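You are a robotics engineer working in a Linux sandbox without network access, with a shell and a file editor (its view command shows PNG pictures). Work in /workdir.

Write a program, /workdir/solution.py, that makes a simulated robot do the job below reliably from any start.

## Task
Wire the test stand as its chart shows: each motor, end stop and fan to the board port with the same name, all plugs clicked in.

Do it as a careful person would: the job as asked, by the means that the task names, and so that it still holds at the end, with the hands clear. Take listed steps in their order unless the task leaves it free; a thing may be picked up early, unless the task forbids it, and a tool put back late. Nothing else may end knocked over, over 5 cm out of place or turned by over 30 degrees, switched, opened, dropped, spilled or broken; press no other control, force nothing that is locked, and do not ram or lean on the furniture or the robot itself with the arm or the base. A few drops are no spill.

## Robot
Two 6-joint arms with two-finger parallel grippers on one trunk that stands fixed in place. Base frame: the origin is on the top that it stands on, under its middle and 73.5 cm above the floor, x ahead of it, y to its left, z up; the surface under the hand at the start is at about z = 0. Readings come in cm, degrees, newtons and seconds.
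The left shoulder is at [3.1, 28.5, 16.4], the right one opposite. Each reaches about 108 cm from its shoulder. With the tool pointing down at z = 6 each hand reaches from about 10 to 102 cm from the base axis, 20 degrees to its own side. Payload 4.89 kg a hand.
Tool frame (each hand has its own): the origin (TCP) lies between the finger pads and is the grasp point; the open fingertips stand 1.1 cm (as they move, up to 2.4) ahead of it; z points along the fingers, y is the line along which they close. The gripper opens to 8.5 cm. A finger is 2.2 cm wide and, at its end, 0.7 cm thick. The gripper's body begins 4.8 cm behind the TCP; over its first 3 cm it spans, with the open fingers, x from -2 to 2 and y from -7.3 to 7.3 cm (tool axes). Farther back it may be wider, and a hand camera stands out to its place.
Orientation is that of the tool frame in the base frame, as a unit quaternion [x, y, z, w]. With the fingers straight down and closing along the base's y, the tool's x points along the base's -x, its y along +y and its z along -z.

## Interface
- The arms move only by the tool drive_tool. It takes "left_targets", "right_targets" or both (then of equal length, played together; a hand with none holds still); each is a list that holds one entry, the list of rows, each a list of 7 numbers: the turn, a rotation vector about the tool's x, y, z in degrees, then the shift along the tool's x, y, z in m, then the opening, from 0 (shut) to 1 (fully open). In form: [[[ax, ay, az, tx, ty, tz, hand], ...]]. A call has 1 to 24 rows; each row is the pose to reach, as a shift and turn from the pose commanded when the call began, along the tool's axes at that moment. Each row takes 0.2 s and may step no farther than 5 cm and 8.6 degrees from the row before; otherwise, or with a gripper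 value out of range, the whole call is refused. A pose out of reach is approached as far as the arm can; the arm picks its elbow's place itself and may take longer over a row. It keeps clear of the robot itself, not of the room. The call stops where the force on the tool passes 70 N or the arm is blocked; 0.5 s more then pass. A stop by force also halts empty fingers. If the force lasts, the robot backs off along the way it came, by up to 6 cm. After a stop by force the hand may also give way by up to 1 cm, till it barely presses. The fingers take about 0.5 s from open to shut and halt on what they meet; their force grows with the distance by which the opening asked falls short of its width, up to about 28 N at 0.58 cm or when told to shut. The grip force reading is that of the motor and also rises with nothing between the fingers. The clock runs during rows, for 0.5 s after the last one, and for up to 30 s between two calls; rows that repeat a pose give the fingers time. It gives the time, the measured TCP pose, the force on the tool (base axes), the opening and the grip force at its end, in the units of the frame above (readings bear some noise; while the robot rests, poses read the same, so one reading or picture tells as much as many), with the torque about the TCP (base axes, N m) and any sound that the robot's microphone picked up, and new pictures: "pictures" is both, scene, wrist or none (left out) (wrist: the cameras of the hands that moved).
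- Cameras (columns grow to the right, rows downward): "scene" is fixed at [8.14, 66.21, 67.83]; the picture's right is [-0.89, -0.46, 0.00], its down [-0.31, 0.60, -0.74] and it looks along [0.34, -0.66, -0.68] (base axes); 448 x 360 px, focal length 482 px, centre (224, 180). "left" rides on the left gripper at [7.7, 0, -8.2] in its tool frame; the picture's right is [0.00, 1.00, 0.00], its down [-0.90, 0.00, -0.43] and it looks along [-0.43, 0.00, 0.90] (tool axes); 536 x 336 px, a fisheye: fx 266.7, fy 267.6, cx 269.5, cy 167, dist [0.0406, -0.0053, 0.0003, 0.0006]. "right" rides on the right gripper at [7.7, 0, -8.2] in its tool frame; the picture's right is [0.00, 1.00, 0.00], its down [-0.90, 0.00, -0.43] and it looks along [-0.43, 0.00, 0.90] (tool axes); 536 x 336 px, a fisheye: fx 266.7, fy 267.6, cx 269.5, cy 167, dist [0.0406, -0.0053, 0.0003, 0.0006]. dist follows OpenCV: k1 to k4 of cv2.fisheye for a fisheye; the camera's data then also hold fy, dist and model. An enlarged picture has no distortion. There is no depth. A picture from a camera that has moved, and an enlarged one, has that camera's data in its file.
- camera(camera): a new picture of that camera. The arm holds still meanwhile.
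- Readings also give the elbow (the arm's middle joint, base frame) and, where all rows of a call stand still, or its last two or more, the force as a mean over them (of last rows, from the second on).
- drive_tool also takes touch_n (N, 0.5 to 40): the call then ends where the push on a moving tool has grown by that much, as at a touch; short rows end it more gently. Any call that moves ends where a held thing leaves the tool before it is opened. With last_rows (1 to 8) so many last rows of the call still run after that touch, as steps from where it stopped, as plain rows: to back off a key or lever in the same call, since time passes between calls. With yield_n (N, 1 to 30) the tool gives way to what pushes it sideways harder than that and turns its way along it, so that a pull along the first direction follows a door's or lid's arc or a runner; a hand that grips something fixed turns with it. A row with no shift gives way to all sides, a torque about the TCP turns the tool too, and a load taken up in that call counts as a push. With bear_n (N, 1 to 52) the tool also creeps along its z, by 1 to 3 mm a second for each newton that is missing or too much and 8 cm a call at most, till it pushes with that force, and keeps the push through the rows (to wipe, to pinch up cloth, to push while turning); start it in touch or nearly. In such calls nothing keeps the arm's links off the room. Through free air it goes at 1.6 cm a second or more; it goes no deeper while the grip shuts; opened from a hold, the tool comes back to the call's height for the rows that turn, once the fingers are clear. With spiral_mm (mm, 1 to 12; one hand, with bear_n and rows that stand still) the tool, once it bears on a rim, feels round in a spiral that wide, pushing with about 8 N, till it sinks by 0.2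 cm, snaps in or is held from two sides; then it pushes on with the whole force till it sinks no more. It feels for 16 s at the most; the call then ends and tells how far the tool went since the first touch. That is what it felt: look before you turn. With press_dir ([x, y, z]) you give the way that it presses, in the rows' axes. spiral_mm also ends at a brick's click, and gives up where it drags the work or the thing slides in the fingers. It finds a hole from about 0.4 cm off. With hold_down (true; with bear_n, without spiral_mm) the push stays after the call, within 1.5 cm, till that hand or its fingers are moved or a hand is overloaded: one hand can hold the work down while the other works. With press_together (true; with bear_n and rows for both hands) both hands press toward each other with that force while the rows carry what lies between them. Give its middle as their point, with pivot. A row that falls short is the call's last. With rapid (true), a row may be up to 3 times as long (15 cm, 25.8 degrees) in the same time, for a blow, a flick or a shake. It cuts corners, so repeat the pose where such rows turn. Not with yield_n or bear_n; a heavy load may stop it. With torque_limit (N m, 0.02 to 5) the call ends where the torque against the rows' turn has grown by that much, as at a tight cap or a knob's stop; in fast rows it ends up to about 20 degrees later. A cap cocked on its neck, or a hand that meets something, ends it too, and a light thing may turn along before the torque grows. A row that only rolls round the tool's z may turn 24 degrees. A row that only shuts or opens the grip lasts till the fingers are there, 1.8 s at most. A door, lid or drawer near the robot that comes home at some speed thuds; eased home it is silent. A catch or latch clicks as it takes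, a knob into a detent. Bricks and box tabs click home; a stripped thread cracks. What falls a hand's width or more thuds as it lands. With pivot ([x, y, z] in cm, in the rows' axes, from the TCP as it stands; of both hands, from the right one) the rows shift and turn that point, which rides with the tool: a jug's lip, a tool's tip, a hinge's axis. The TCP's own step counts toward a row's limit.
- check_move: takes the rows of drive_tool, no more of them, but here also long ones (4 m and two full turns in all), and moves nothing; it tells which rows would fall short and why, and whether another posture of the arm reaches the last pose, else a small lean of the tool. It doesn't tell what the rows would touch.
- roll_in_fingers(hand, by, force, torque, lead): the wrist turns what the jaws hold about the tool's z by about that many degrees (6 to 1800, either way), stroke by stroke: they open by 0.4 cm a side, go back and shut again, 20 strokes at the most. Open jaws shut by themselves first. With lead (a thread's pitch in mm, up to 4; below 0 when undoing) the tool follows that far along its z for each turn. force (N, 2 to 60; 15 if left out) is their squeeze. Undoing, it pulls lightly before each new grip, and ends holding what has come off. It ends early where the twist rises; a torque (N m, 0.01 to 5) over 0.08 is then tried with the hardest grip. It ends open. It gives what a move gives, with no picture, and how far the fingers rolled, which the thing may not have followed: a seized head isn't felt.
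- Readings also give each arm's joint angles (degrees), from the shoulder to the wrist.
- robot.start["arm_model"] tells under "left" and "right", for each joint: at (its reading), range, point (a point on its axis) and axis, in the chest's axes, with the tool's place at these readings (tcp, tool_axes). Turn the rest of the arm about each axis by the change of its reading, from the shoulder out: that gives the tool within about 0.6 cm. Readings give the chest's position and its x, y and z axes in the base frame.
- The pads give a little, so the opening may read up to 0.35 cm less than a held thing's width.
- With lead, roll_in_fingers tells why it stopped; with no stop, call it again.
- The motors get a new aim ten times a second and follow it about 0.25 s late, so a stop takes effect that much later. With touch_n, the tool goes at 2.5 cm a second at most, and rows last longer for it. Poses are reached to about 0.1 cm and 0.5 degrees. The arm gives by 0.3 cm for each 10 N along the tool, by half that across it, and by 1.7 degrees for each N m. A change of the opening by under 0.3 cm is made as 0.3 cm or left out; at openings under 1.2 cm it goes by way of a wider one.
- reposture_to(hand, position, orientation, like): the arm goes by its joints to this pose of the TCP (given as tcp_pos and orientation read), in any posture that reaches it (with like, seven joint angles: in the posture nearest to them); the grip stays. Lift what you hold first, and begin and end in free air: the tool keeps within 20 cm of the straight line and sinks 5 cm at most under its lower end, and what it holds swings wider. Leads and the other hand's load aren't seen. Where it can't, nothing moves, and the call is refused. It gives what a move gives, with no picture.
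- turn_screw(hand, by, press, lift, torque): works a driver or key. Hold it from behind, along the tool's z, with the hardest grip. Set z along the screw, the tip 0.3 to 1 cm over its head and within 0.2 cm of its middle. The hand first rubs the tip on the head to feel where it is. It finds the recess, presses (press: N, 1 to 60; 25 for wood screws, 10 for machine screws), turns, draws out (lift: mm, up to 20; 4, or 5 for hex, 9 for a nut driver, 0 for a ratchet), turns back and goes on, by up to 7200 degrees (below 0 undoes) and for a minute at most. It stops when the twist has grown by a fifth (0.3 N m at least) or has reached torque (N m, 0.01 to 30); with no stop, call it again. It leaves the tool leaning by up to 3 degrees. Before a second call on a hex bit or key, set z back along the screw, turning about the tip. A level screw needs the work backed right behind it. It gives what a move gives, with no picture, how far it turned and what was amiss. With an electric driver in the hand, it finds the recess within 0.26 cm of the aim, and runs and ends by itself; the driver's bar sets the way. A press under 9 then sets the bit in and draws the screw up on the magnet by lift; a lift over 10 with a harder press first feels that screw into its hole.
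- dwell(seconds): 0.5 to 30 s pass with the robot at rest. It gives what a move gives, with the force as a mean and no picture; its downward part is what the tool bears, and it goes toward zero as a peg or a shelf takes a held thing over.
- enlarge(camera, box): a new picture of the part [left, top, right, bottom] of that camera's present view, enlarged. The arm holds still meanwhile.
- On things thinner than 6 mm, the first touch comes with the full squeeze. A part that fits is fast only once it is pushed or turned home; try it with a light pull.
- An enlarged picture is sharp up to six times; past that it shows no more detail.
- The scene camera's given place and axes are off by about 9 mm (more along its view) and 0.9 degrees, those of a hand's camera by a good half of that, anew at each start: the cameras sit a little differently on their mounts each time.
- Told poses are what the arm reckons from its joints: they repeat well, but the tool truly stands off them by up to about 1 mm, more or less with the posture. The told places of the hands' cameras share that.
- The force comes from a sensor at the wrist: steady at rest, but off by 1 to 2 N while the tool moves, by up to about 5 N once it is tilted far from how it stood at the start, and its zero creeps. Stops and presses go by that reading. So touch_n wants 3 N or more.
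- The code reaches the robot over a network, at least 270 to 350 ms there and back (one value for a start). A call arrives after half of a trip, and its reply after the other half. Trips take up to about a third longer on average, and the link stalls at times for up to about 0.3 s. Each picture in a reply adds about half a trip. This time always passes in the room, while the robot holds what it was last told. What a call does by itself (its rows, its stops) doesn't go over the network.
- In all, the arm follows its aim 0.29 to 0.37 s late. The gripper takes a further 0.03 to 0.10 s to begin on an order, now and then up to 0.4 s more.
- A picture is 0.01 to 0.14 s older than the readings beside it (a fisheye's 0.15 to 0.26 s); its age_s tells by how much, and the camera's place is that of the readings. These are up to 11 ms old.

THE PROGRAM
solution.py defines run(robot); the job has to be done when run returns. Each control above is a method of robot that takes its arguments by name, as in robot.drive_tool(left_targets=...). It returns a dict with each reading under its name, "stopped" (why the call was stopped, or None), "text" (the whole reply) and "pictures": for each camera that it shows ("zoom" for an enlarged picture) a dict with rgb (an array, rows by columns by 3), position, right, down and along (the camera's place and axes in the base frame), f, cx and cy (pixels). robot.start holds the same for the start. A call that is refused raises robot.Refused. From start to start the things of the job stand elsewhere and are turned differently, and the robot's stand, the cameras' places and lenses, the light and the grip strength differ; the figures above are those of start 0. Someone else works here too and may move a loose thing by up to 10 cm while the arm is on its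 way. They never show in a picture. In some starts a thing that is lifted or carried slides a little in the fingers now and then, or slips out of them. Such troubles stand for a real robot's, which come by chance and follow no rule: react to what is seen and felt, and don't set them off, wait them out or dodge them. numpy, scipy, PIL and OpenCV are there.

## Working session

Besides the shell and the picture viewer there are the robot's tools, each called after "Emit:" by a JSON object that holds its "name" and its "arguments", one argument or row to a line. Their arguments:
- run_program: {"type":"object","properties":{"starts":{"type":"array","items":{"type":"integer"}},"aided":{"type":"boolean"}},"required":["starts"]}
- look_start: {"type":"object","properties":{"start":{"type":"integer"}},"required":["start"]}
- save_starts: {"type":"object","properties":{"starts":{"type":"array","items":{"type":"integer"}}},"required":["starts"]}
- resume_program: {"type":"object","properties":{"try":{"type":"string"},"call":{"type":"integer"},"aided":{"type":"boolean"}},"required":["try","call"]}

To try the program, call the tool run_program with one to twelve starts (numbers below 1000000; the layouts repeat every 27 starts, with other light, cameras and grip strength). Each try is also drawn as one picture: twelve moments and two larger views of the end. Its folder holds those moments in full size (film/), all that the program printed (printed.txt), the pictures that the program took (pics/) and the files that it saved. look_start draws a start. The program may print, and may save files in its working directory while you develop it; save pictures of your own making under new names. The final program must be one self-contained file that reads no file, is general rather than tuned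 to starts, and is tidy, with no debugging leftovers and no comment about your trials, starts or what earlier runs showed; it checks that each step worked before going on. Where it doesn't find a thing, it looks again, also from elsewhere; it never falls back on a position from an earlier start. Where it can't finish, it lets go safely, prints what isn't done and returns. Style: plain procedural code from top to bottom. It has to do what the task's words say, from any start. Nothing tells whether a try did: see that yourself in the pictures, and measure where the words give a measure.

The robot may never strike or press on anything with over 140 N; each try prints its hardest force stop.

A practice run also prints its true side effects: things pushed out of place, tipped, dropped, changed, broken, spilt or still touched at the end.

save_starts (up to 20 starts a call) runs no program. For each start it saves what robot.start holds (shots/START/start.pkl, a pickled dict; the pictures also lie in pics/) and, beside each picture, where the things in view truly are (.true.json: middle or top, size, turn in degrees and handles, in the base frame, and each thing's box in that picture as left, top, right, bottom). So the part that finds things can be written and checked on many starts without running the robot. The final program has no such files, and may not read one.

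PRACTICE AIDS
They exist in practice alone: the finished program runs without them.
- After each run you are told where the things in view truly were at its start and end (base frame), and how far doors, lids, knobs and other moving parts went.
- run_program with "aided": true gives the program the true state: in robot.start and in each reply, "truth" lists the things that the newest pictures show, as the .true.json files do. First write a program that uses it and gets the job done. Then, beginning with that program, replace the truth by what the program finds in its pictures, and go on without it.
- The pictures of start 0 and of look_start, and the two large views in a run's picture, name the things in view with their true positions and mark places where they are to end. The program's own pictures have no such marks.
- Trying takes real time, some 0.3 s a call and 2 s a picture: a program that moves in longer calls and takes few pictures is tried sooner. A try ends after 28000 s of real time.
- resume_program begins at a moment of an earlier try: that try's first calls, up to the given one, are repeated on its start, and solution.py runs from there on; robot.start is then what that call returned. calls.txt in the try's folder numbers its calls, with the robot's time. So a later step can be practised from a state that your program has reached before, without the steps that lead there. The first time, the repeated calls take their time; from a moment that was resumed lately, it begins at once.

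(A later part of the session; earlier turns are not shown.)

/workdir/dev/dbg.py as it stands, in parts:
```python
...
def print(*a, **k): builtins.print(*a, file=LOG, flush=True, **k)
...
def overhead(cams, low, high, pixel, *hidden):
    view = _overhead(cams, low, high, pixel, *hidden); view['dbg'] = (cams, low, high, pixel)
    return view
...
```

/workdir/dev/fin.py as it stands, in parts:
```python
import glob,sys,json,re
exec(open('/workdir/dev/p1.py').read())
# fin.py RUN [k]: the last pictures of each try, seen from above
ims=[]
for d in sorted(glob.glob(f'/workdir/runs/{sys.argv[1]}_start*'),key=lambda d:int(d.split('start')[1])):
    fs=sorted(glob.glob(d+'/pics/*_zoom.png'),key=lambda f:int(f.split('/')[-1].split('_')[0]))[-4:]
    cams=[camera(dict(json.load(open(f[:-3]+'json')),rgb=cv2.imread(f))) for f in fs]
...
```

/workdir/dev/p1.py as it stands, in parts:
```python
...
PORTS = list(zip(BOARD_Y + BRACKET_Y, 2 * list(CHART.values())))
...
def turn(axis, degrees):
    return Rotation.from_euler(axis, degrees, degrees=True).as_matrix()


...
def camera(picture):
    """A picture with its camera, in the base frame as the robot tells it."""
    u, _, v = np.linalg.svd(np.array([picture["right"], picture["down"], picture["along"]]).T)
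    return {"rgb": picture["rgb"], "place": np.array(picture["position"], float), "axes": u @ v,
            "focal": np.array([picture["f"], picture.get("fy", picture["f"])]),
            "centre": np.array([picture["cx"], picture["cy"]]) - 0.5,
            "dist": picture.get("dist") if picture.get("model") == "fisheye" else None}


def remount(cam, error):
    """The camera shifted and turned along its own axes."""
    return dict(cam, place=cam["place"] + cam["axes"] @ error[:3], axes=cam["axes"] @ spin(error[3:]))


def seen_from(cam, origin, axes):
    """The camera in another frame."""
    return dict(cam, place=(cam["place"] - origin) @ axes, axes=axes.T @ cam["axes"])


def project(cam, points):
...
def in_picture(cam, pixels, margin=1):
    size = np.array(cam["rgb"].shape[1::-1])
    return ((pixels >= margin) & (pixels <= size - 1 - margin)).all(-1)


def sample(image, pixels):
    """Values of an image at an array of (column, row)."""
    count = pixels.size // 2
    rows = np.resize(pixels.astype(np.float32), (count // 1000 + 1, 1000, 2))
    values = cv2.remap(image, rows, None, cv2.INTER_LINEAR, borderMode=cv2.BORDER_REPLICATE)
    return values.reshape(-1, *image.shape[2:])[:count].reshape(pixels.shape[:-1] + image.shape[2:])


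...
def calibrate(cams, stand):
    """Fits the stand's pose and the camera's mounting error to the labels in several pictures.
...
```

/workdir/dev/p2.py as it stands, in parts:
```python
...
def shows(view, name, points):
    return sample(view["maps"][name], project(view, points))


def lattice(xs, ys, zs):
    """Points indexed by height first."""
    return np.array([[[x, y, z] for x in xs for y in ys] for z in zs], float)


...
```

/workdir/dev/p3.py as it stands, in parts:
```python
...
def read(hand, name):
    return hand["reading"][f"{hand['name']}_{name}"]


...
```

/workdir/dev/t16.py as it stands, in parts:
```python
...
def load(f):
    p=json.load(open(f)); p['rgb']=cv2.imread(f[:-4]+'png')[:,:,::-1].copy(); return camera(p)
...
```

View /workdir/v/a.png

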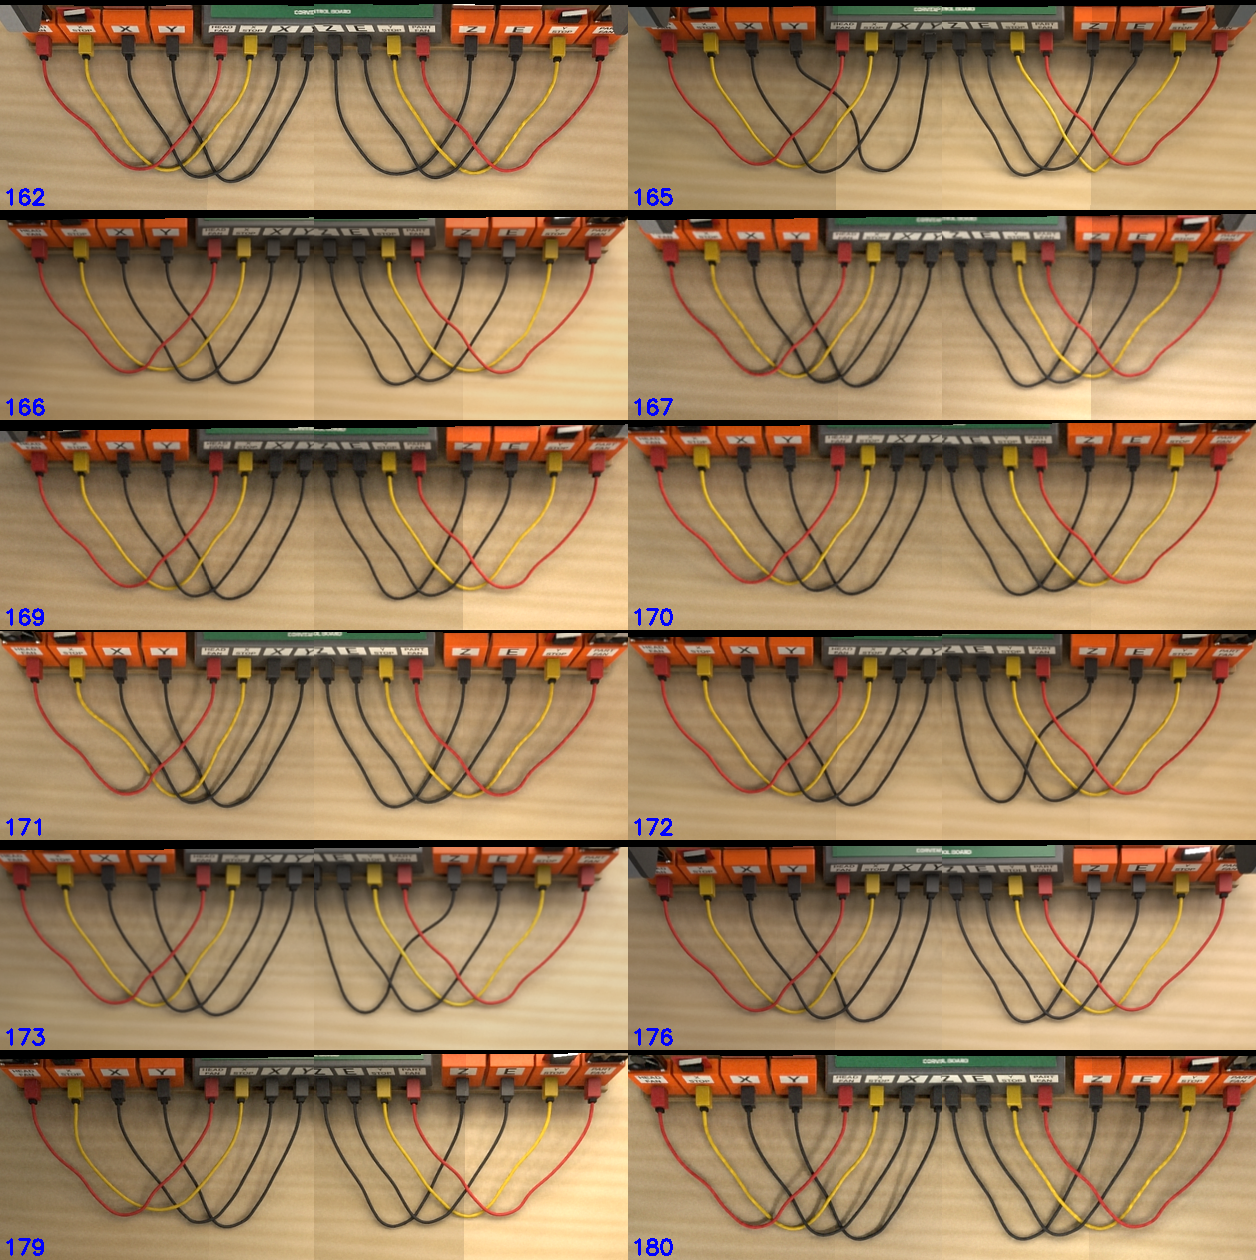

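Emit:
{"name": "run_program", "arguments": {
  "starts": [181,182,183,184,187,188,163,164,168,185,186,174]
}}

```text
start 181: the program ran to its end; ended at 1298 s after 719 calls; force stops 0; side effects: none; picture: runs/035_start181/film.png
truly, at the start (base frame, cm): red fan lead middle [20.8, 6.3, 0.2]; red lead plug middle [30.4, 5.9, 0.6], turned -103.0 degrees; red lead plug middle [29.5, 2.2, 0.6], turned -103.0 degrees; yellow end stop lead middle [20.4, -28.2, 0.2]; yellow lead plug middle [29.5, -25.1, 0.6], turned -83.0 degrees; yellow lead plug middle [30.0, -28.9, 0.6], turned -83.0 degrees; black motor lead middle [29.2, -3.1, 0.2]; black lead plug middle [38.7, -1.5, 0.6], turned -92.0 degrees; black lead plug middle [38.6, -5.3, 0.6], turned -92.0 degrees; black motor lead middle [26.9, 28.8, 0.2]; black lead plug middle [36.1, 26.0, 0.6], turned -118.0 degrees; black lead plug middle [34.3, 22.7, 0.6], turned -118.0 degrees; black motor lead middle [29.7, -13.2, 0.2]; black lead plug middle [38.6, -9.5, 0.6], turned -79.0 degrees; black lead plug middle [39.3, -13.2, 0.6], turned -79.0 degrees; black motor lead middle [30.4, -40.7, 0.2]
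truly, at the end (base frame, cm): red fan lead middle [34.6, 13.8, 1.8]; red lead plug middle [42.6, 23.4, 3.0], turned -90.0 degrees; red lead plug middle [42.6, 4.2, 3.0], turned -90.0 degrees; yellow end stop lead middle [34.3, -23.7, 1.6]; yellow lead plug middle [42.6, -15.0, 3.0], turned -89.0 degrees; yellow lead plug middle [42.5, -32.8, 3.0], turned -92.0 degrees; black motor lead middle [33.9, 2.0, 1.4]; black lead plug middle [42.6, 9.4, 3.0], turned -89.0 degrees; black lead plug middle [42.6, -5.4, 3.0], turned -91.0 degrees; black motor lead middle [34.1, 6.0, 1.7]; black lead plug middle [42.6, 14.2, 3.0], turned -89.0 degrees; black lead plug middle [42.6, -2.1, 3.0], turned -93.0 degrees; black motor lead middle [33.9, -16.1, 1.5]; black lead plug middle [42.6, -8.7, 3.0], turned -88.0 degrees; black lead plug middle [42.6, -23.4, 3.0], turned -91.0 degrees; black motor lead middle [34.2, -19.9, 1.6]
All leads are wired and clicked in.

start 182: the program ran to its end; ended at 3280 s after 1724 calls; force stops 0; side effects: none; picture: runs/035_start182/film.png
truly, at the start (base frame, cm): red fan lead middle [27.2, 7.6, 0.2]; red lead plug middle [36.0, 10.6, 0.6], turned -86.0 degrees; red lead plug middle [37.1, 6.9, 0.6], turned -86.0 degrees; yellow end stop lead middle [27.7, -21.2, 0.2]; yellow lead plug middle [37.2, -22.6, 0.6], turned -110.0 degrees; yellow lead plug middle [35.9, -26.2, 0.6], turned -110.0 degrees; black motor lead middle [29.1, 1.6, 0.2]; black lead plug middle [38.5, 3.4, 0.6], turned -91.0 degrees; black lead plug middle [38.5, -0.4, 0.6], turned -91.0 degrees; black motor lead middle [19.3, 25.8, 0.2]; black lead plug middle [28.9, 26.9, 0.6], turned -95.0 degrees; black lead plug middle [28.6,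 23.2, 0.6], turned -95.0 degrees; black motor lead middle [21.3, -10.7, 0.4]; black lead plug middle [29.5, -5.7, 0.6], turned -70.0 degrees; black lead plug middle [30.8, -9.4, 0.7], turned -70.0 degrees; black motor lead middle [23.9, -34.3, 0.2]
truly, at the end (base frame, cm): red fan lead middle [34.6, 19.0, 2.9]; red lead plug middle [42.6, 28.4, 3.0], turned -90.0 degrees; red lead plug middle [42.6, 9.2, 3.0], turned -90.0 degrees; yellow end stop lead middle [34.3, -18.9, 1.6]; yellow lead plug middle [42.6, -10.0, 3.0], turned -88.0 degrees; yellow lead plug middle [42.6, -27.8, 3.0], turned -91.0 degrees; black motor lead middle [23.5, 17.6, 0.5]; black lead plug middle [33.8, 10.3, 0.6], turned -163.0 degrees; black lead plug middle [19.1, 12.1, 1.2], turned 118.0 degrees; black motor lead middle [34.1, 11.1, 2.5]; black lead plug middle [42.6, 19.1, 3.0], turned -87.0 degrees; black lead plug middle [42.6, 2.8, 3.0], turned -90.0 degrees; black motor lead middle [33.9, -11.1, 1.4]; black lead plug middle [42.6, -3.6, 3.0], turned -89.0 degrees; black lead plug middle [42.5, -18.3, 3.0], turned -92.0 degrees; black motor lead middle [34.1, -15.0, 1.7]
Not wired: Y

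start 183: the program ran to its end; ended at 1642 s after 850 calls; force stops 0; side effects: none; picture: runs/035_start183/film.png
truly, at the start (base frame, cm): red fan lead middle [20.3, 9.0, 0.2]; red lead plug middle [29.8, 10.4, 0.6], turned -93.0 degrees; red lead plug middle [29.7, 6.6, 0.6], turned -93.0 degrees; yellow end stop lead middle [29.3, -11.6, 0.2]; yellow lead plug middle [37.9, -7.5, 0.6], turned -76.0 degrees; yellow lead plug middle [38.9, -11.1, 0.6], turned -76.0 degrees; black motor lead middle [29.0, 2.9, 0.5]; black lead plug middle [36.5, 9.3, 0.6], turned -72.0 degrees; black lead plug middle [37.7, 5.7, 0.6], turned -72.0 degrees; black motor lead middle [26.1, 20.7, 0.2]; black lead plug middle [32.7, 27.6, 0.6], turned -54.0 degrees; black lead plug middle [34.9, 24.5, 0.6], turned -55.0 degrees; black motor lead middle [29.8, 2.1, 0.2]; black lead plug middle [39.3, 1.3, 0.6], turned -106.0 degrees; black lead plug middle [38.3, -2.4, 0.6], turned -106.0 degrees; black motor lead middle [29.9, -31.6, 0.2]
truly, at the end (base frame, cm): red fan lead middle [34.5, 18.9, 1.8]; red lead plug middle [42.6, 28.4, 3.0], turned -89.0 degrees; red lead plug middle [42.6, 9.2, 3.0], turned -90.0 degrees; yellow end stop lead middle [34.3, -18.7, 1.6]; yellow lead plug middle [42.6, -10.0, 3.0], turned -89.0 degrees; yellow lead plug middle [42.6, -27.8, 3.0], turned -91.0 degrees; black motor lead middle [34.1, 6.2, 1.4]; black lead plug middle [42.6, 14.4, 3.0], turned -89.0 degrees; black lead plug middle [42.6, -0.4, 3.0], turned -91.0 degrees; black motor lead middle [34.1, 11.0, 1.7]; black lead plug middle [42.6, 19.2, 3.0], turned -89.0 degrees; black lead plug middle [42.6, 2.8, 3.0], turned -91.0 degrees; black motor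 lead middle [34.0, -11.1, 1.5]; black lead plug middle [42.6, -3.6, 3.0], turned -90.0 degrees; black lead plug middle [42.6, -18.4, 3.0], turned -90.0 degrees; black motor lead middle [34.1, -15.0, 1.6]
All leads are wired and clicked in.

start 184: the program ran to its end; ended at 1396 s after 746 calls; force stops 0; side effects: none; picture: runs/035_start184/film.png
truly, at the start (base frame, cm): red fan lead middle [26.5, -3.5, 0.2]; red lead plug middle [34.8, 1.4, 0.6], turned -70.0 degrees; red lead plug middle [36.1, -2.1, 0.6], turned -70.0 degrees; yellow end stop lead middle [21.7, -30.6, 0.4]; yellow lead plug middle [31.1, -32.2, 0.6], turned -108.0 degrees; yellow lead plug middle [30.3, -34.0, 0.6], turned -102.0 degrees; black motor lead middle [29.7, -9.3, 0.2]; black lead plug middle [38.8, -6.2, 0.6], turned -83.0 degrees; black lead plug middle [39.3, -10.0, 0.6], turned -83.0 degrees; black motor lead middle [15.9, 15.1, 0.2]; black lead plug middle [25.2, 17.7, 0.6], turned -86.0 degrees; black lead plug middle [25.5, 13.9, 0.6], turned -86.0 degrees; black motor lead middle [20.5, -16.9, 0.2]; black lead plug middle [29.5, -13.7, 0.6], turned -82.0 degrees; black lead plug middle [30.0, -17.5, 0.6], turned -82.0 degrees; black motor lead middle [24.6, -45.9, 0.2]
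truly, at the end (base frame, cm): red fan lead middle [34.5, 8.8, 1.8]; red lead plug middle [42.6, 18.4, 3.0], turned -90.0 degrees; red lead plug middle [42.6, -0.8, 3.0], turned -90.0 degrees; yellow end stop lead middle [34.4, -28.8, 1.6]; yellow lead plug middle [42.7, -20.0, 3.0], turned -90.0 degrees; yellow lead plug middle [42.7, -37.8, 3.0], turned -90.0 degrees; black motor lead middle [33.9, -3.0, 1.5]; black lead plug middle [42.6, 4.4, 3.0], turned -89.0 degrees; black lead plug middle [42.6, -10.3, 3.0], turned -92.0 degrees; black motor lead middle [34.1, 0.9, 1.7]; black lead plug middle [42.6, 9.2, 3.0], turned -89.0 degrees; black lead plug middle [42.6, -7.2, 3.0], turned -90.0 degrees; black motor lead middle [33.9, -21.1, 1.5]; black lead plug middle [42.6, -13.6, 3.0], turned -89.0 degrees; black lead plug middle [42.6, -28.4, 3.0], turned -91.0 degrees; black motor lead middle [34.1, -25.0, 1.7]
All leads are wired and clicked in.

start 187: the program ran to its end; ended at 1264 s after 648 calls; force stops 0; side effects: none; picture: runs/035_start187/film.png
truly, at the start (base frame, cm): red fan lead middle [30.0, 10.1, 0.2]; red lead plug middle [39.6, 10.9, 0.6], turned -96.0 degrees; red lead plug middle [39.1, 7.1, 0.6], turned -96.0 degrees; yellow end stop lead middle [19.4, -14.6, 0.3]; yellow lead plug middle [28.0, -18.8, 0.6], turned -128.0 degrees; yellow lead plug middle [25.7, -21.9, 0.6], turned -127.0 degrees; black motor lead middle [26.2, -1.4, 0.2]; black lead plug middle [34.8, 3.3, 0.6], turned -69.0 degrees; black lead plug middle [35.2, 0.6, 0.6], turned -65.0 degrees; black motor lead middle [20.4, 26.5, 0.2]; black lead plug middle [30.0, 26.1, 0.6], turned -103.0 degrees; black lead plug middle [29.1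, 22.4, 0.6], turned -103.0 degrees; black motor lead middle [25.2, -5.9, 0.4]; black lead plug middle [34.7, -4.0, 0.6], turned -90.0 degrees; black lead plug middle [34.7, -7.9, 0.6], turned -90.0 degrees; black motor lead middle [26.0, -35.9, 0.2]
truly, at the end (base frame, cm): red fan lead middle [34.5, 18.8, 1.8]; red lead plug middle [42.6, 28.4, 3.0], turned -89.0 degrees; red lead plug middle [42.5, 9.2, 3.0], turned -90.0 degrees; yellow end stop lead middle [34.7, -19.3, 1.4]; yellow lead plug middle [42.6, -10.0, 3.0], turned -90.0 degrees; yellow lead plug middle [42.6, -27.8, 3.0], turned -90.0 degrees; black motor lead middle [34.0, 6.9, 1.4]; black lead plug middle [42.6, 14.4, 3.0], turned -89.0 degrees; black lead plug middle [42.6, -0.4, 3.0], turned -91.0 degrees; black motor lead middle [34.1, 10.9, 1.6]; black lead plug middle [42.6, 19.2, 3.0], turned -90.0 degrees; black lead plug middle [42.6, 2.8, 3.0], turned -90.0 degrees; black motor lead middle [34.0, -11.1, 1.4]; black lead plug middle [42.6, -3.6, 3.0], turned -89.0 degrees; black lead plug middle [42.6, -18.4, 3.0], turned -90.0 degrees; black motor lead middle [34.1, -15.0, 1.6]
All leads are wired and clicked in.

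start 188: the program ran to its end; ended at 1358 s after 691 calls; force stops 0; side effects: none; picture: runs/035_start188/film.png
truly, at the start (base frame, cm): red fan lead middle [24.6, 8.4, 0.2]; red lead plug middle [33.7, 11.7, 0.6], turned -78.0 degrees; red lead plug middle [34.0, 8.0, 0.6], turned -80.0 degrees; yellow end stop lead middle [29.0, -23.8, 0.2]; yellow lead plug middle [37.9, -20.2, 0.6], turned -80.0 degrees; yellow lead plug middle [38.5, -24.0, 0.6], turned -80.0 degrees; black motor lead middle [28.9, 2.6, 0.2]; black lead plug middle [38.3, 4.1, 0.6], turned -90.0 degrees; black lead plug middle [38.3, 0.4, 0.6], turned -94.0 degrees; black motor lead middle [26.7, 29.8, 0.2]; black lead plug middle [35.9, 27.1, 0.6], turned -118.0 degrees; black lead plug middle [34.1, 23.7, 0.6], turned -118.0 degrees; black motor lead middle [23.5, -1.7, 0.3]; black lead plug middle [32.4, 2.1, 0.6], turned -79.0 degrees; black lead plug middle [33.1, -2.0, 0.6], turned -80.0 degrees; black motor lead middle [22.9, -32.6, 0.2]
truly, at the end (base frame, cm): red fan lead middle [34.5, 18.8, 1.7]; red lead plug middle [42.6, 28.4, 3.0], turned -90.0 degrees; red lead plug middle [42.6, 9.2, 3.0], turned -90.0 degrees; yellow end stop lead middle [34.4, -18.8, 1.6]; yellow lead plug middle [42.6, -10.0, 3.0], turned -90.0 degrees; yellow lead plug middle [42.6, -27.8, 3.0], turned -91.0 degrees; black motor lead middle [33.9, 6.9, 1.4]; black lead plug middle [42.6, 14.4, 3.0], turned -87.0 degrees; black lead plug middle [42.6, -0.4, 3.0], turned -92.0 degrees; black motor lead middle [34.1, 10.9, 1.6]; black lead plug middle [42.6, 19.2, 3.0], turned -89.0 degrees; black lead plug middle [42.6, 2.8, 3.0], turned -91.0 degrees; black motor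 lead middle [34.0, -11.0, 1.5]; black lead plug middle [42.6, -3.6, 3.0], turned -89.0 degrees; black lead plug middle [42.7, -18.4, 3.0], turned -90.0 degrees; black motor lead middle [34.1, -15.1, 1.6]
All leads are wired and clicked in.

start 163: the program ran to its end; ended at 1759 s after 867 calls; force stops 0; side effects: none; picture: runs/035_start163/film.png
truly, at the start (base frame, cm): red fan lead middle [20.9, 10.3, 0.4]; red lead plug middle [30.3, 12.7, 0.6], turned -85.0 degrees; red lead plug middle [30.4, 8.9, 0.6], turned -86.0 degrees; yellow end stop lead middle [20.0, -26.3, 0.3]; yellow lead plug middle [28.1, -21.8, 0.6], turned -75.0 degrees; yellow lead plug middle [29.8, -25.2, 0.6], turned -75.0 degrees; black motor lead middle [25.0, 4.8, 0.3]; black lead plug middle [34.3, 3.4, 0.6], turned -109.0 degrees; black lead plug middle [33.4, -0.1, 0.6], turned -109.0 degrees; black motor lead middle [28.1, 30.2, 0.2]; black lead plug middle [37.4, 32.8, 0.6], turned -86.0 degrees; black lead plug middle [37.7, 29.0, 0.6], turned -86.0 degrees; black motor lead middle [28.0, -3.2, 0.2]; black lead plug middle [37.5, -4.4, 0.6], turned -108.0 degrees; black lead plug middle [36.3, -8.0, 0.6], turned -108.0 degrees; black motor lead middle [13.0, -24.5, 0.2]
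truly, at the end (base frame, cm): red fan lead middle [34.5, 19.2, 1.8]; red lead plug middle [42.6, 28.4, 3.0], turned -90.0 degrees; red lead plug middle [42.6, 9.2, 3.0], turned -90.0 degrees; yellow end stop lead middle [34.4, -18.8, 1.6]; yellow lead plug middle [42.6, -10.0, 3.0], turned -89.0 degrees; yellow lead plug middle [42.6, -27.8, 3.0], turned -90.0 degrees; black motor lead middle [33.9, 7.1, 1.4]; black lead plug middle [42.6, 14.4, 3.0], turned -89.0 degrees; black lead plug middle [42.6, -0.3, 3.0], turned -93.0 degrees; black motor lead middle [34.1, 10.9, 1.6]; black lead plug middle [42.6, 19.2, 3.0], turned -89.0 degrees; black lead plug middle [42.6, 2.8, 3.0], turned -91.0 degrees; black motor lead middle [33.9, -11.0, 1.4]; black lead plug middle [42.6, -3.6, 3.0], turned -89.0 degrees; black lead plug middle [42.6, -18.4, 3.0], turned -92.0 degrees; black motor lead middle [34.1, -15.0, 1.7]
All leads are wired and clicked in.

start 164: the program ran to its end; ended at 2156 s after 1010 calls; force stops 0; side effects: none; picture: runs/035_start164/film.png
truly, at the start (base frame, cm): red fan lead middle [23.4, 11.6, 0.2]; red lead plug middle [33.0, 12.4, 0.6], turned -97.0 degrees; red lead plug middle [32.5, 8.6, 0.6], turned -97.0 degrees; yellow end stop lead middle [21.8, -15.9, 0.2]; yellow lead plug middle [30.8, -19.1, 0.6], turned -121.0 degrees; yellow lead plug middle [28.8, -22.4, 0.6], turned -121.0 degrees; black motor lead middle [28.6, 0.8, 0.2]; black lead plug middle [37.9, 3.1, 0.6], turned -87.0 degrees; black lead plug middle [38.1, -0.7, 0.6], turned -87.0 degrees; black motor lead middle [24.7, 23.3, 0.3]; black lead plug middle [32.2, 29.5, 0.6], turned -61.0 degrees; black lead plug middle [33.8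, 26.0, 0.6], turned -60.0 degrees; black motor lead middle [20.9, -6.6, 0.2]; black lead plug middle [29.7, -2.6, 0.6], turned -77.0 degrees; black lead plug middle [30.5, -6.3, 0.6], turned -77.0 degrees; black motor lead middle [24.5, -31.2, 0.2]
truly, at the end (base frame, cm): red fan lead middle [34.6, 18.8, 1.7]; red lead plug middle [42.6, 28.4, 3.0], turned -90.0 degrees; red lead plug middle [42.6, 9.2, 3.0], turned -90.0 degrees; yellow end stop lead middle [34.4, -18.9, 1.6]; yellow lead plug middle [42.6, -10.0, 3.0], turned -89.0 degrees; yellow lead plug middle [42.6, -27.8, 3.0], turned -90.0 degrees; black motor lead middle [34.0, 7.0, 1.4]; black lead plug middle [42.6, 14.4, 3.0], turned -89.0 degrees; black lead plug middle [42.6, -0.4, 3.0], turned -91.0 degrees; black motor lead middle [34.2, 10.7, 1.5]; black lead plug middle [42.6, 19.2, 3.0], turned -90.0 degrees; black lead plug middle [42.6, 2.8, 3.0], turned -90.0 degrees; black motor lead middle [34.0, -11.0, 1.3]; black lead plug middle [42.6, -3.6, 3.0], turned -90.0 degrees; black lead plug middle [42.6, -18.4, 3.0], turned -91.0 degrees; black motor lead middle [34.1, -15.0, 1.7]
All leads are wired and clicked in.

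start 168: the program ran to its end; ended at 1636 s after 810 calls; force stops 0; side effects: none; picture: runs/035_start168/film.png
truly, at the start (base frame, cm): red fan lead middle [30.0, 14.1, 0.2]; red lead plug middle [39.5, 15.4, 0.6], turned -94.0 degrees; red lead plug middle [39.3, 11.6, 0.6], turned -93.0 degrees; yellow end stop lead middle [25.1, -17.6, 0.4]; yellow lead plug middle [33.9, -21.9, 0.6], turned -128.0 degrees; yellow lead plug middle [31.2, -24.8, 0.6], turned -123.0 degrees; black motor lead middle [24.8, -0.5, 0.4]; black lead plug middle [33.6, 4.2, 0.6], turned -70.0 degrees; black lead plug middle [33.9, 0.6, 0.6], turned -72.0 degrees; black motor lead middle [21.1, 26.4, 0.2]; black lead plug middle [30.7, 25.5, 0.6], turned -106.0 degrees; black lead plug middle [29.6, 21.9, 0.6], turned -106.0 degrees; black motor lead middle [25.7, -5.9, 0.3]; black lead plug middle [35.0, -4.9, 0.6], turned -96.0 degrees; black lead plug middle [35.1, -8.7, 0.6], turned -96.0 degrees; black motor lead middle [25.7, -32.3, 0.2]
truly, at the end (base frame, cm): red fan lead middle [34.5, 18.7, 1.9]; red lead plug middle [42.6, 28.4, 3.0], turned -90.0 degrees; red lead plug middle [42.6, 9.2, 3.0], turned -90.0 degrees; yellow end stop lead middle [34.4, -18.9, 1.4]; yellow lead plug middle [42.6, -10.0, 3.0], turned -91.0 degrees; yellow lead plug middle [42.6, -27.8, 3.0], turned -90.0 degrees; black motor lead middle [34.0, 6.8, 1.4]; black lead plug middle [42.6, 14.4, 3.0], turned -89.0 degrees; black lead plug middle [42.6, -0.4, 3.0], turned -91.0 degrees; black motor lead middle [34.1, 10.9, 1.6]; black lead plug middle [42.6, 19.2, 3.0], turned -90.0 degrees; black lead plug middle [42.6, 2.8, 3.0], turned -90.0 degrees; black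 motor lead middle [34.0, -11.3, 1.4]; black lead plug middle [42.6, -3.6, 3.0], turned -88.0 degrees; black lead plug middle [42.6, -18.4, 3.0], turned -90.0 degrees; black motor lead middle [34.1, -15.0, 1.6]
All leads are wired and clicked in.

start 185: the program ran to its end; ended at 1648 s after 882 calls; force stops 0; side effects: none; picture: runs/035_start185/film.png
truly, at the start (base frame, cm): red fan lead middle [25.1, -0.6, 0.2]; red lead plug middle [34.7, 0.7, 0.6], turned -94.0 degrees; red lead plug middle [34.4, -3.1, 0.6], turned -94.0 degrees; yellow end stop lead middle [19.9, -29.3, 0.4]; yellow lead plug middle [30.1, -31.2, 0.6], turned -109.0 degrees; yellow lead plug middle [27.0, -34.7, 0.6], turned -109.0 degrees; black motor lead middle [21.2, -8.6, 0.2]; black lead plug middle [30.6, -6.8, 0.6], turned -91.0 degrees; black lead plug middle [30.6, -10.6, 0.6], turned -91.0 degrees; black motor lead middle [29.6, 21.6, 0.2]; black lead plug middle [39.1, 20.1, 0.6], turned -111.0 degrees; black lead plug middle [37.7, 16.5, 0.6], turned -111.0 degrees; black motor lead middle [29.2, -18.5, 0.2]; black lead plug middle [37.6, -17.5, 0.6], turned -71.0 degrees; black lead plug middle [38.8, -21.0, 0.6], turned -71.0 degrees; black motor lead middle [24.9, -41.1, 0.2]
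truly, at the end (base frame, cm): red fan lead middle [34.6, 8.7, 1.7]; red lead plug middle [42.6, 18.4, 3.0], turned -90.0 degrees; red lead plug middle [42.6, -0.8, 3.0], turned -90.0 degrees; yellow end stop lead middle [34.4, -28.8, 1.6]; yellow lead plug middle [42.6, -20.0, 3.0], turned -89.0 degrees; yellow lead plug middle [42.7, -37.8, 3.0], turned -90.0 degrees; black motor lead middle [33.9, -3.0, 1.5]; black lead plug middle [42.6, 4.4, 3.0], turned -89.0 degrees; black lead plug middle [42.6, -10.3, 3.0], turned -91.0 degrees; black motor lead middle [34.2, 0.9, 1.6]; black lead plug middle [42.6, 9.2, 3.0], turned -89.0 degrees; black lead plug middle [42.6, -7.2, 3.0], turned -90.0 degrees; black motor lead middle [34.3, -19.9, 1.4]; black lead plug middle [42.6, -13.6, 3.0], turned -89.0 degrees; black lead plug middle [42.7, -28.4, 3.0], turned -90.0 degrees; black motor lead middle [34.2, -25.0, 1.6]
All leads are wired and clicked in.

start 186: the program ran to its end; ended at 1376 s after 695 calls; force stops 0; side effects: none; picture: runs/035_start186/film.png
truly, at the start (base frame, cm): red fan lead middle [18.4, 10.6, 0.3]; red lead plug middle [27.6, 8.9, 0.6], turned -110.0 degrees; red lead plug middle [27.0, 6.6, 0.6], turned -105.0 degrees; yellow end stop lead middle [19.1, -25.1, 0.4]; yellow lead plug middle [26.2, -19.1, 0.6], turned -65.0 degrees; yellow lead plug middle [28.3, -21.9, 0.6], turned -62.0 degrees; black motor lead middle [24.1, 4.1, 0.2]; black lead plug middle [33.8, 4.9, 0.6], turned -103.0 degrees; black lead plug middle [33.0, 1.2, 0.6], turned -103.0 degrees; black motor lead middle [24.6, 32.0, 0.2]; black lead plug middle [34.2, 31.5, 0.6], turned -105.0 degrees; black lead plug middle [33.2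, 27.8, 0.6], turned -105.0 degrees; black motor lead middle [29.5, -8.1, 0.2]; black lead plug middle [38.9, -7.5, 0.6], turned -92.0 degrees; black lead plug middle [38.7, -11.3, 0.6], turned -92.0 degrees; black motor lead middle [23.3, -28.3, 0.2]
truly, at the end (base frame, cm): red fan lead middle [34.6, 19.0, 2.2]; red lead plug middle [42.6, 9.2, 3.0], turned 89.0 degrees; red lead plug middle [42.6, 28.4, 3.0], turned 90.0 degrees; yellow end stop lead middle [34.4, -18.8, 1.6]; yellow lead plug middle [42.6, -10.0, 3.0], turned -89.0 degrees; yellow lead plug middle [42.6, -27.8, 3.0], turned -90.0 degrees; black motor lead middle [34.0, 6.6, 1.4]; black lead plug middle [42.6, 14.4, 3.0], turned -90.0 degrees; black lead plug middle [42.6, -0.4, 3.0], turned -91.0 degrees; black motor lead middle [34.1, 11.0, 1.6]; black lead plug middle [42.6, 19.2, 3.0], turned -89.0 degrees; black lead plug middle [42.5, 2.8, 3.0], turned -91.0 degrees; black motor lead middle [34.0, -10.8, 1.5]; black lead plug middle [42.6, -3.6, 3.0], turned -89.0 degrees; black lead plug middle [42.6, -18.4, 3.0], turned -90.0 degrees; black motor lead middle [34.1, -15.0, 1.7]
All leads are wired and clicked in.

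start 174: the program ran to its end; ended at 7312 s after 3345 calls; force stops 0; side effects: none; picture: runs/035_start174/film.png
truly, at the start (base frame, cm): red fan lead middle [26.8, 20.1, 0.2]; red lead plug middle [36.4, 21.4, 0.6], turned -94.0 degrees; red lead plug middle [36.1, 17.6, 0.6], turned -94.0 degrees; yellow end stop lead middle [29.6, -8.2, 0.3]; yellow lead plug middle [39.0, -10.2, 0.6], turned -113.0 degrees; yellow lead plug middle [37.4, -13.6, 0.6], turned -113.0 degrees; black motor lead middle [20.5, 12.6, 0.2]; black lead plug middle [30.1, 13.8, 0.6], turned -94.0 degrees; black lead plug middle [29.8, 10.0, 0.6], turned -94.0 degrees; black motor lead middle [27.0, 34.8, 0.4]; black lead plug middle [34.2, 40.9, 0.6], turned -67.0 degrees; black lead plug middle [36.5, 37.0, 0.6], turned -65.0 degrees; black motor lead middle [29.9, 6.2, 0.2]; black lead plug middle [37.1, 12.6, 0.6], turned -62.0 degrees; black lead plug middle [38.9, 9.3, 0.6], turned -62.0 degrees; black motor lead middle [24.9, -26.6, 0.2]
truly, at the end (base frame, cm): red fan lead middle [38.7, 27.3, 3.7]; red lead plug middle [42.5, 38.4, 3.0], turned -90.0 degrees; red lead plug middle [42.6, 19.2, 2.9], turned -89.0 degrees; yellow end stop lead middle [34.4, -8.8, 1.3]; yellow lead plug middle [42.6, 0.0, 3.0], turned -88.0 degrees; yellow lead plug middle [42.6, -17.8, 3.0], turned -92.0 degrees; black motor lead middle [34.9, 14.0, 1.7]; black lead plug middle [42.6, 24.4, 2.9], turned -92.0 degrees; black lead plug middle [35.8, 3.7, 0.9], turned -133.0 degrees; black motor lead middle [37.9, 23.7, 4.2]; black lead plug middle [42.6, 29.2, 3.0], turned -91.0 degrees; black lead plug middle [42.5, 12.9, 3.0], turned -95.0 degrees; black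 motor lead middle [28.4, 12.2, 1.2]; black lead plug middle [26.9, 20.9, 1.2], turned -118.0 degrees; black lead plug middle [42.6, 9.6, 3.0], turned -90.0 degrees; black motor lead middle [34.0, -5.0, 1.5]
Not wired: Y, Z
```

```bash
cd /workdir; cat > dev/seq.py <<'E'
import glob,sys,json
exec(open('/workdir/dev/p1.py').read())
# seq.py RUNDIR lo hi [step]: surveys of a try without log, from its pics
d='/workdir/runs/'+sys.argv[1]; lo,hi=int(sys.argv[2]),int(sys.argv[3]); st=int(sys.argv[4]) if len(sys.argv)>4 else 1
fs=sorted(glob.glob(d+'/pics/*_zoom.png'),key=lambda f:int(f.split('/')[-1].split('_')[0]))
js=[json.load(open(f[:-3]+'json')) for f in fs]
pairs=[i for i in range(len(fs)-1) if js[i]['position']==js[i+1]['position'] and js[i]['position'][2]>40]
print(len(pairs),'surveys')
ims=[]
for n in list(range(len(pairs)))[lo:hi:st]:
    i=pairs[n]; cams=[camera(dict(js[k],rgb=cv2.imread(fs[k]))) for k in (i,i+1)]
    mid=cams[0]['place']; xs=mid[0]+np.arange(20,-16,-0.13); ys=mid[1]+np.arange(19,-22,-0.13)
    g=np.stack(np.meshgrid(xs,ys,[0.3],indexing='ij'),-1)[:,:,0]; im=np.zeros(g.shape,np.uint8)
    for c in cams:
        px=project(c,g); m=in_picture(c,px); im[m]=sample(c['rgb'],px)[m]
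    im=(255*(im/np.percentile(im[60:],70)*0.66).clip(0,1)**0.85).astype(np.uint8)
    cv2.putText(im,f"{n}:{fs[i].split('/')[-1].split('_')[0]}",(3,im.shape[0]-6),0,0.5,(255,0,0),2); ims.append(im)
while len(ims)%4: ims.append(ims[0]*0)
cv2.imwrite('/workdir/v/a.png',np.vstack([np.hstack(ims[k:k+4]) for k in range(0,len(ims),4)]))
E
python3 dev/seq.py 035_start182 0 16
```

```text
15 surveys
```

View /workdir/v/a.png

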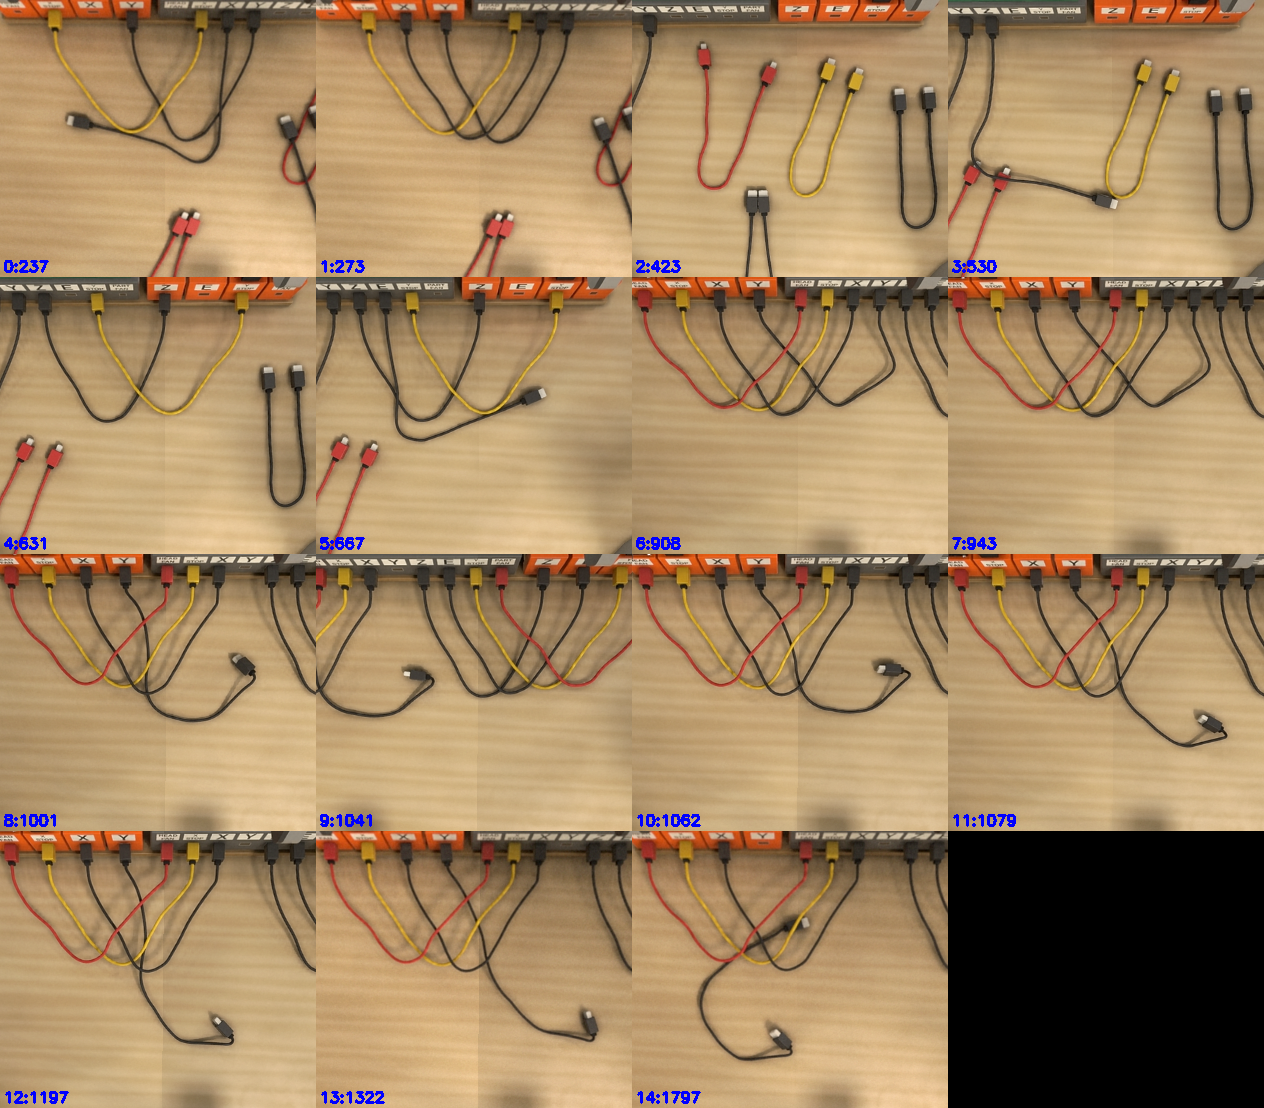

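```bash
cd /workdir; ls runs/035_start182/pics | grep png | sed 's/_zoom.png//' | sort -n | tr '\n' ' '; echo; awk '{print $1,$2,$4}' runs/035_start182/calls.txt | grep -v -E "drive_tool|check_move" | awk '$1>680 && $1<1010 {printf "%s@%s ", $1,$2}'; echo; ls -la --time-style=full-iso runs/035_start*/printed.txt | awk '{print $7,$9}' | cut -c1-8,19-; python3 dev/seq.py 035_start174 0 20
```

```text
000_left.png 000_right.png 000_scene.png 007_right.png 009_right.png 012 014 017 019 022 024 025 030 050 051 057 070 087 088 093 106 126 127 132 145 164 165 169 182 200 201 207 218 237 238 242 254 273 274 293 294 299 312 329 331 349 350 354 364 383 384 392 394 396 399 401 403 404 408 423 424 440 441 445 460 461 475 476 494 495 501 512 530 531 535 545 563 564 569 581 598 599 603 615 631 632 637 649 667 668 672 684 701 702 707 719 737 738 756 757 761 772 790 791 793 794 875 876 892 893 908 909 925 926 943 944 960 961 982 983 987 1001 1002 1006 1021 1022 1026 1041 1042 1047 1062 1063 1079 1080 1084 1100 1101 1105 1120 1121 1137 1138 1158 1159 1176 1177 1197 1198 1215 1216 1220 1235 1236 1240 1255 1256 1259 1260 1304 1305 1322 1323 1340 1341 1345 1361 1362 1366 1382 1383 1387 1404 1405 1421 1422 1426 1441 1442 1446 1462 1463 1468 1483 1484 1500 1501 1518 1519 1535 1536 1550 1551 1568 1569 1582 1583 1597 1598 1616 1617 1634 1635 1639 1773 1774 1779 1794 1795 1797 1798 
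697@1269.9 698@1270.3 702@1275.8 713@1299.4 731@1325.7 732@1326.1 734@1331.4 735@1331.9 814@1469.1 815@1469.6 830@1500.3 831@1500.8 846@1531.5 847@1532.0 863@1560.0 864@1560.4 880@1591.2 881@1591.6 897@1620.0 898@1620.5 918@1676.6 919@1677.0 923@1682.4 937@1728.0 938@1728.5 942@1734.0 956@1776.6 957@1777.0 961@1782.8 976@1827.0 977@1827.5 981@1833.1 996@1877.7 997@1878.2 
20:17:07 runs/035_start163/printed.txt
20:25:22 runs/035_start164/printed.txt
20:15:07 runs/035_start168/printed.txt
23:05:53 runs/035_start174/printed.txt
20:04:30 runs/035_start181/printed.txt
21:06:31 runs/035_start182/printed.txt
20:14:09 runs/035_start183/printed.txt
20:06:15 runs/035_start184/printed.txt
20:14:17 runs/035_start185/printed.txt
20:08:10 runs/035_start186/printed.txt
20:05:57 runs/035_start187/printed.txt
20:06:26 runs/035_start188/printed.txt
49 surveys
```

View /workdir/v/a.png

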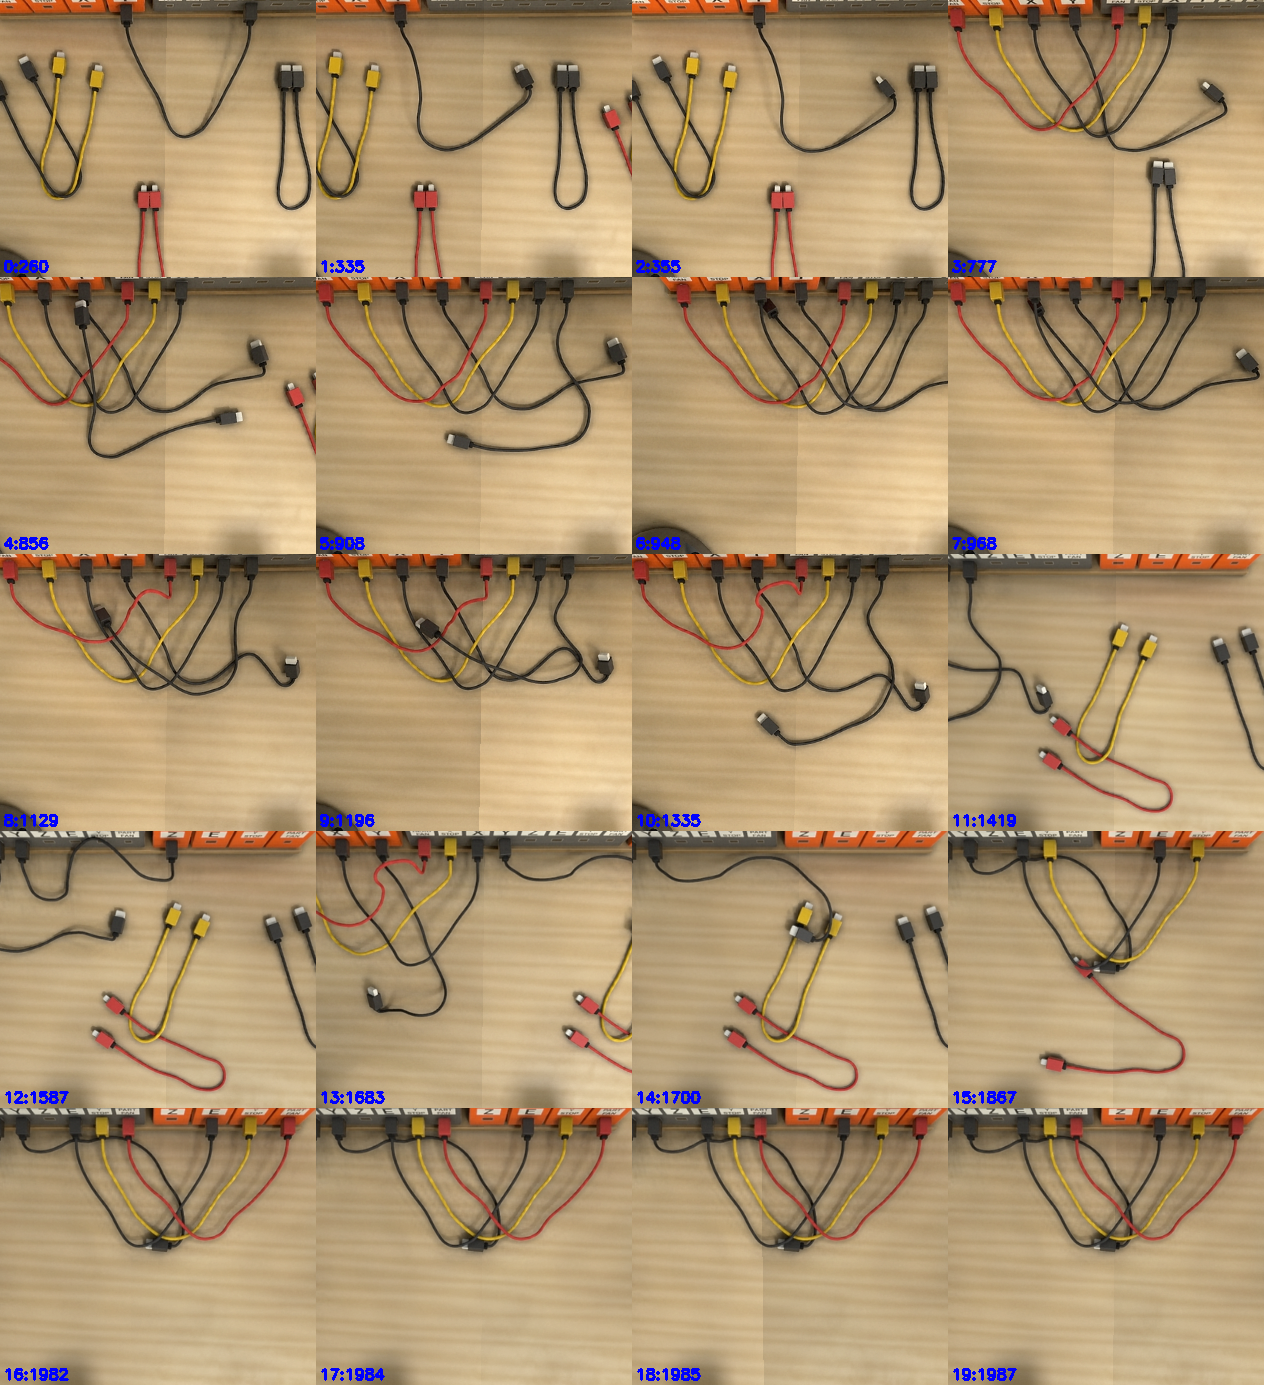

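```bash
cd /workdir
ls runs/035_start174/pics | grep png | sed 's/_zoom.png//' | sort -n | head -48 | tr '\n' ' '; echo; awk '$1<300 && $4!="drive_tool" && $4!="check_move" {printf "%s@%s ", $1,$2}' runs/035_start174/calls.txt; echo
cat > dev/t41.py <<'E'
import glob,json
exec(''.join(open(f'/workdir/dev/{p}.py').read() for p in 'p1 p2 p2b p3 p4'.split()))
d='/workdir/runs/035_start182/pics/'
def cam(n):
    return camera(dict(json.load(open(d+f'{n:03d}_zoom.json')),rgb=cv2.imread(d+f'{n:03d}_zoom.png')[:,:,::-1].copy()))
stand,mount,ok=calibrate([cam(n) for n in (392,394,396,399,401)],np.array([43.4,-2.05,0,0])); print(stand,mount,ok)
out=[]
for pair in ((790,791),(793,794)):
    cams=[seen_from(remount(cam(n),mount),stand[:3],turn('z',stand[3])) for n in pair]
    p=cams[0]['place']; view=overhead(cams,(-42,p[1]-38),(2,p[1]+38),0.08)
    print(p.round(1),[(y,round(float(shows(view,c,lattice([-2],(y-.5,y+.5),(2.6,3,3.4))).max()),2)) for y,c in PORTS if y*p[1]>0])
    out.append(np.hstack([c['rgb'][:160] for c in cams])[:,:,::-1])
cv2.imwrite('/workdir/v/b.png',np.vstack(out))
E
python3 dev/t41.py
```

```text
000_left.png 000_right.png 000_scene.png 007_right.png 009_right.png 012 014 017 019 022 024 025 030 046 047 052 070 071 076 093 094 113 114 120 129 146 187 188 192 203 222 223 241 242 260 261 278 279 293 294 311 312 335 336 340 355 356 361 
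5@13.0 7@16.6 9@20.4 11@23.5 13@26.5 15@29.8 17@32.7 19@36.4 20@37.0 24@44.7 35@82.6 36@83.1 40@90.8 53@126.0 54@126.7 58@135.0 71@172.0 72@172.5 88@207.9 89@208.5 94@217.5 102@240.1 117@262.1 154@324.6 155@325.2 159@333.1 169@356.1 186@384.6 187@385.1 204@417.3 205@417.9 221@450.5 222@451.0 238@483.3 239@483.9 252@512.3 253@512.9 269@545.8 270@546.4 291@608.9 292@609.4 296@617.8 
[ 4.33082365e+01 -1.82436088e+00  1.50998305e-02  4.16296335e-01] [-1.62235973e-01  1.66788556e-01 -2.11449932e-01 -1.06116727e-02
 -4.93939936e-05 -6.46286768e-03] 0.9701897018970189
[-17.4 -13.9  46.2] [(-1.6, 0.9), (-4.8, 0.87), (-8.0, 0.98), (-11.2, 0.95), (-16.4, 0.85), (-21.2, 0.7), (-25.8, 0.88), (-30.4, 0.94)]
[-17.4  14.1  46. ] [(11.2, 0.08), (8.0, 0.02), (4.8, 0.46), (1.6, 0.55), (30.4, 0.28), (25.8, 0.36), (21.2, 0.52), (16.4, 0.31)]
```

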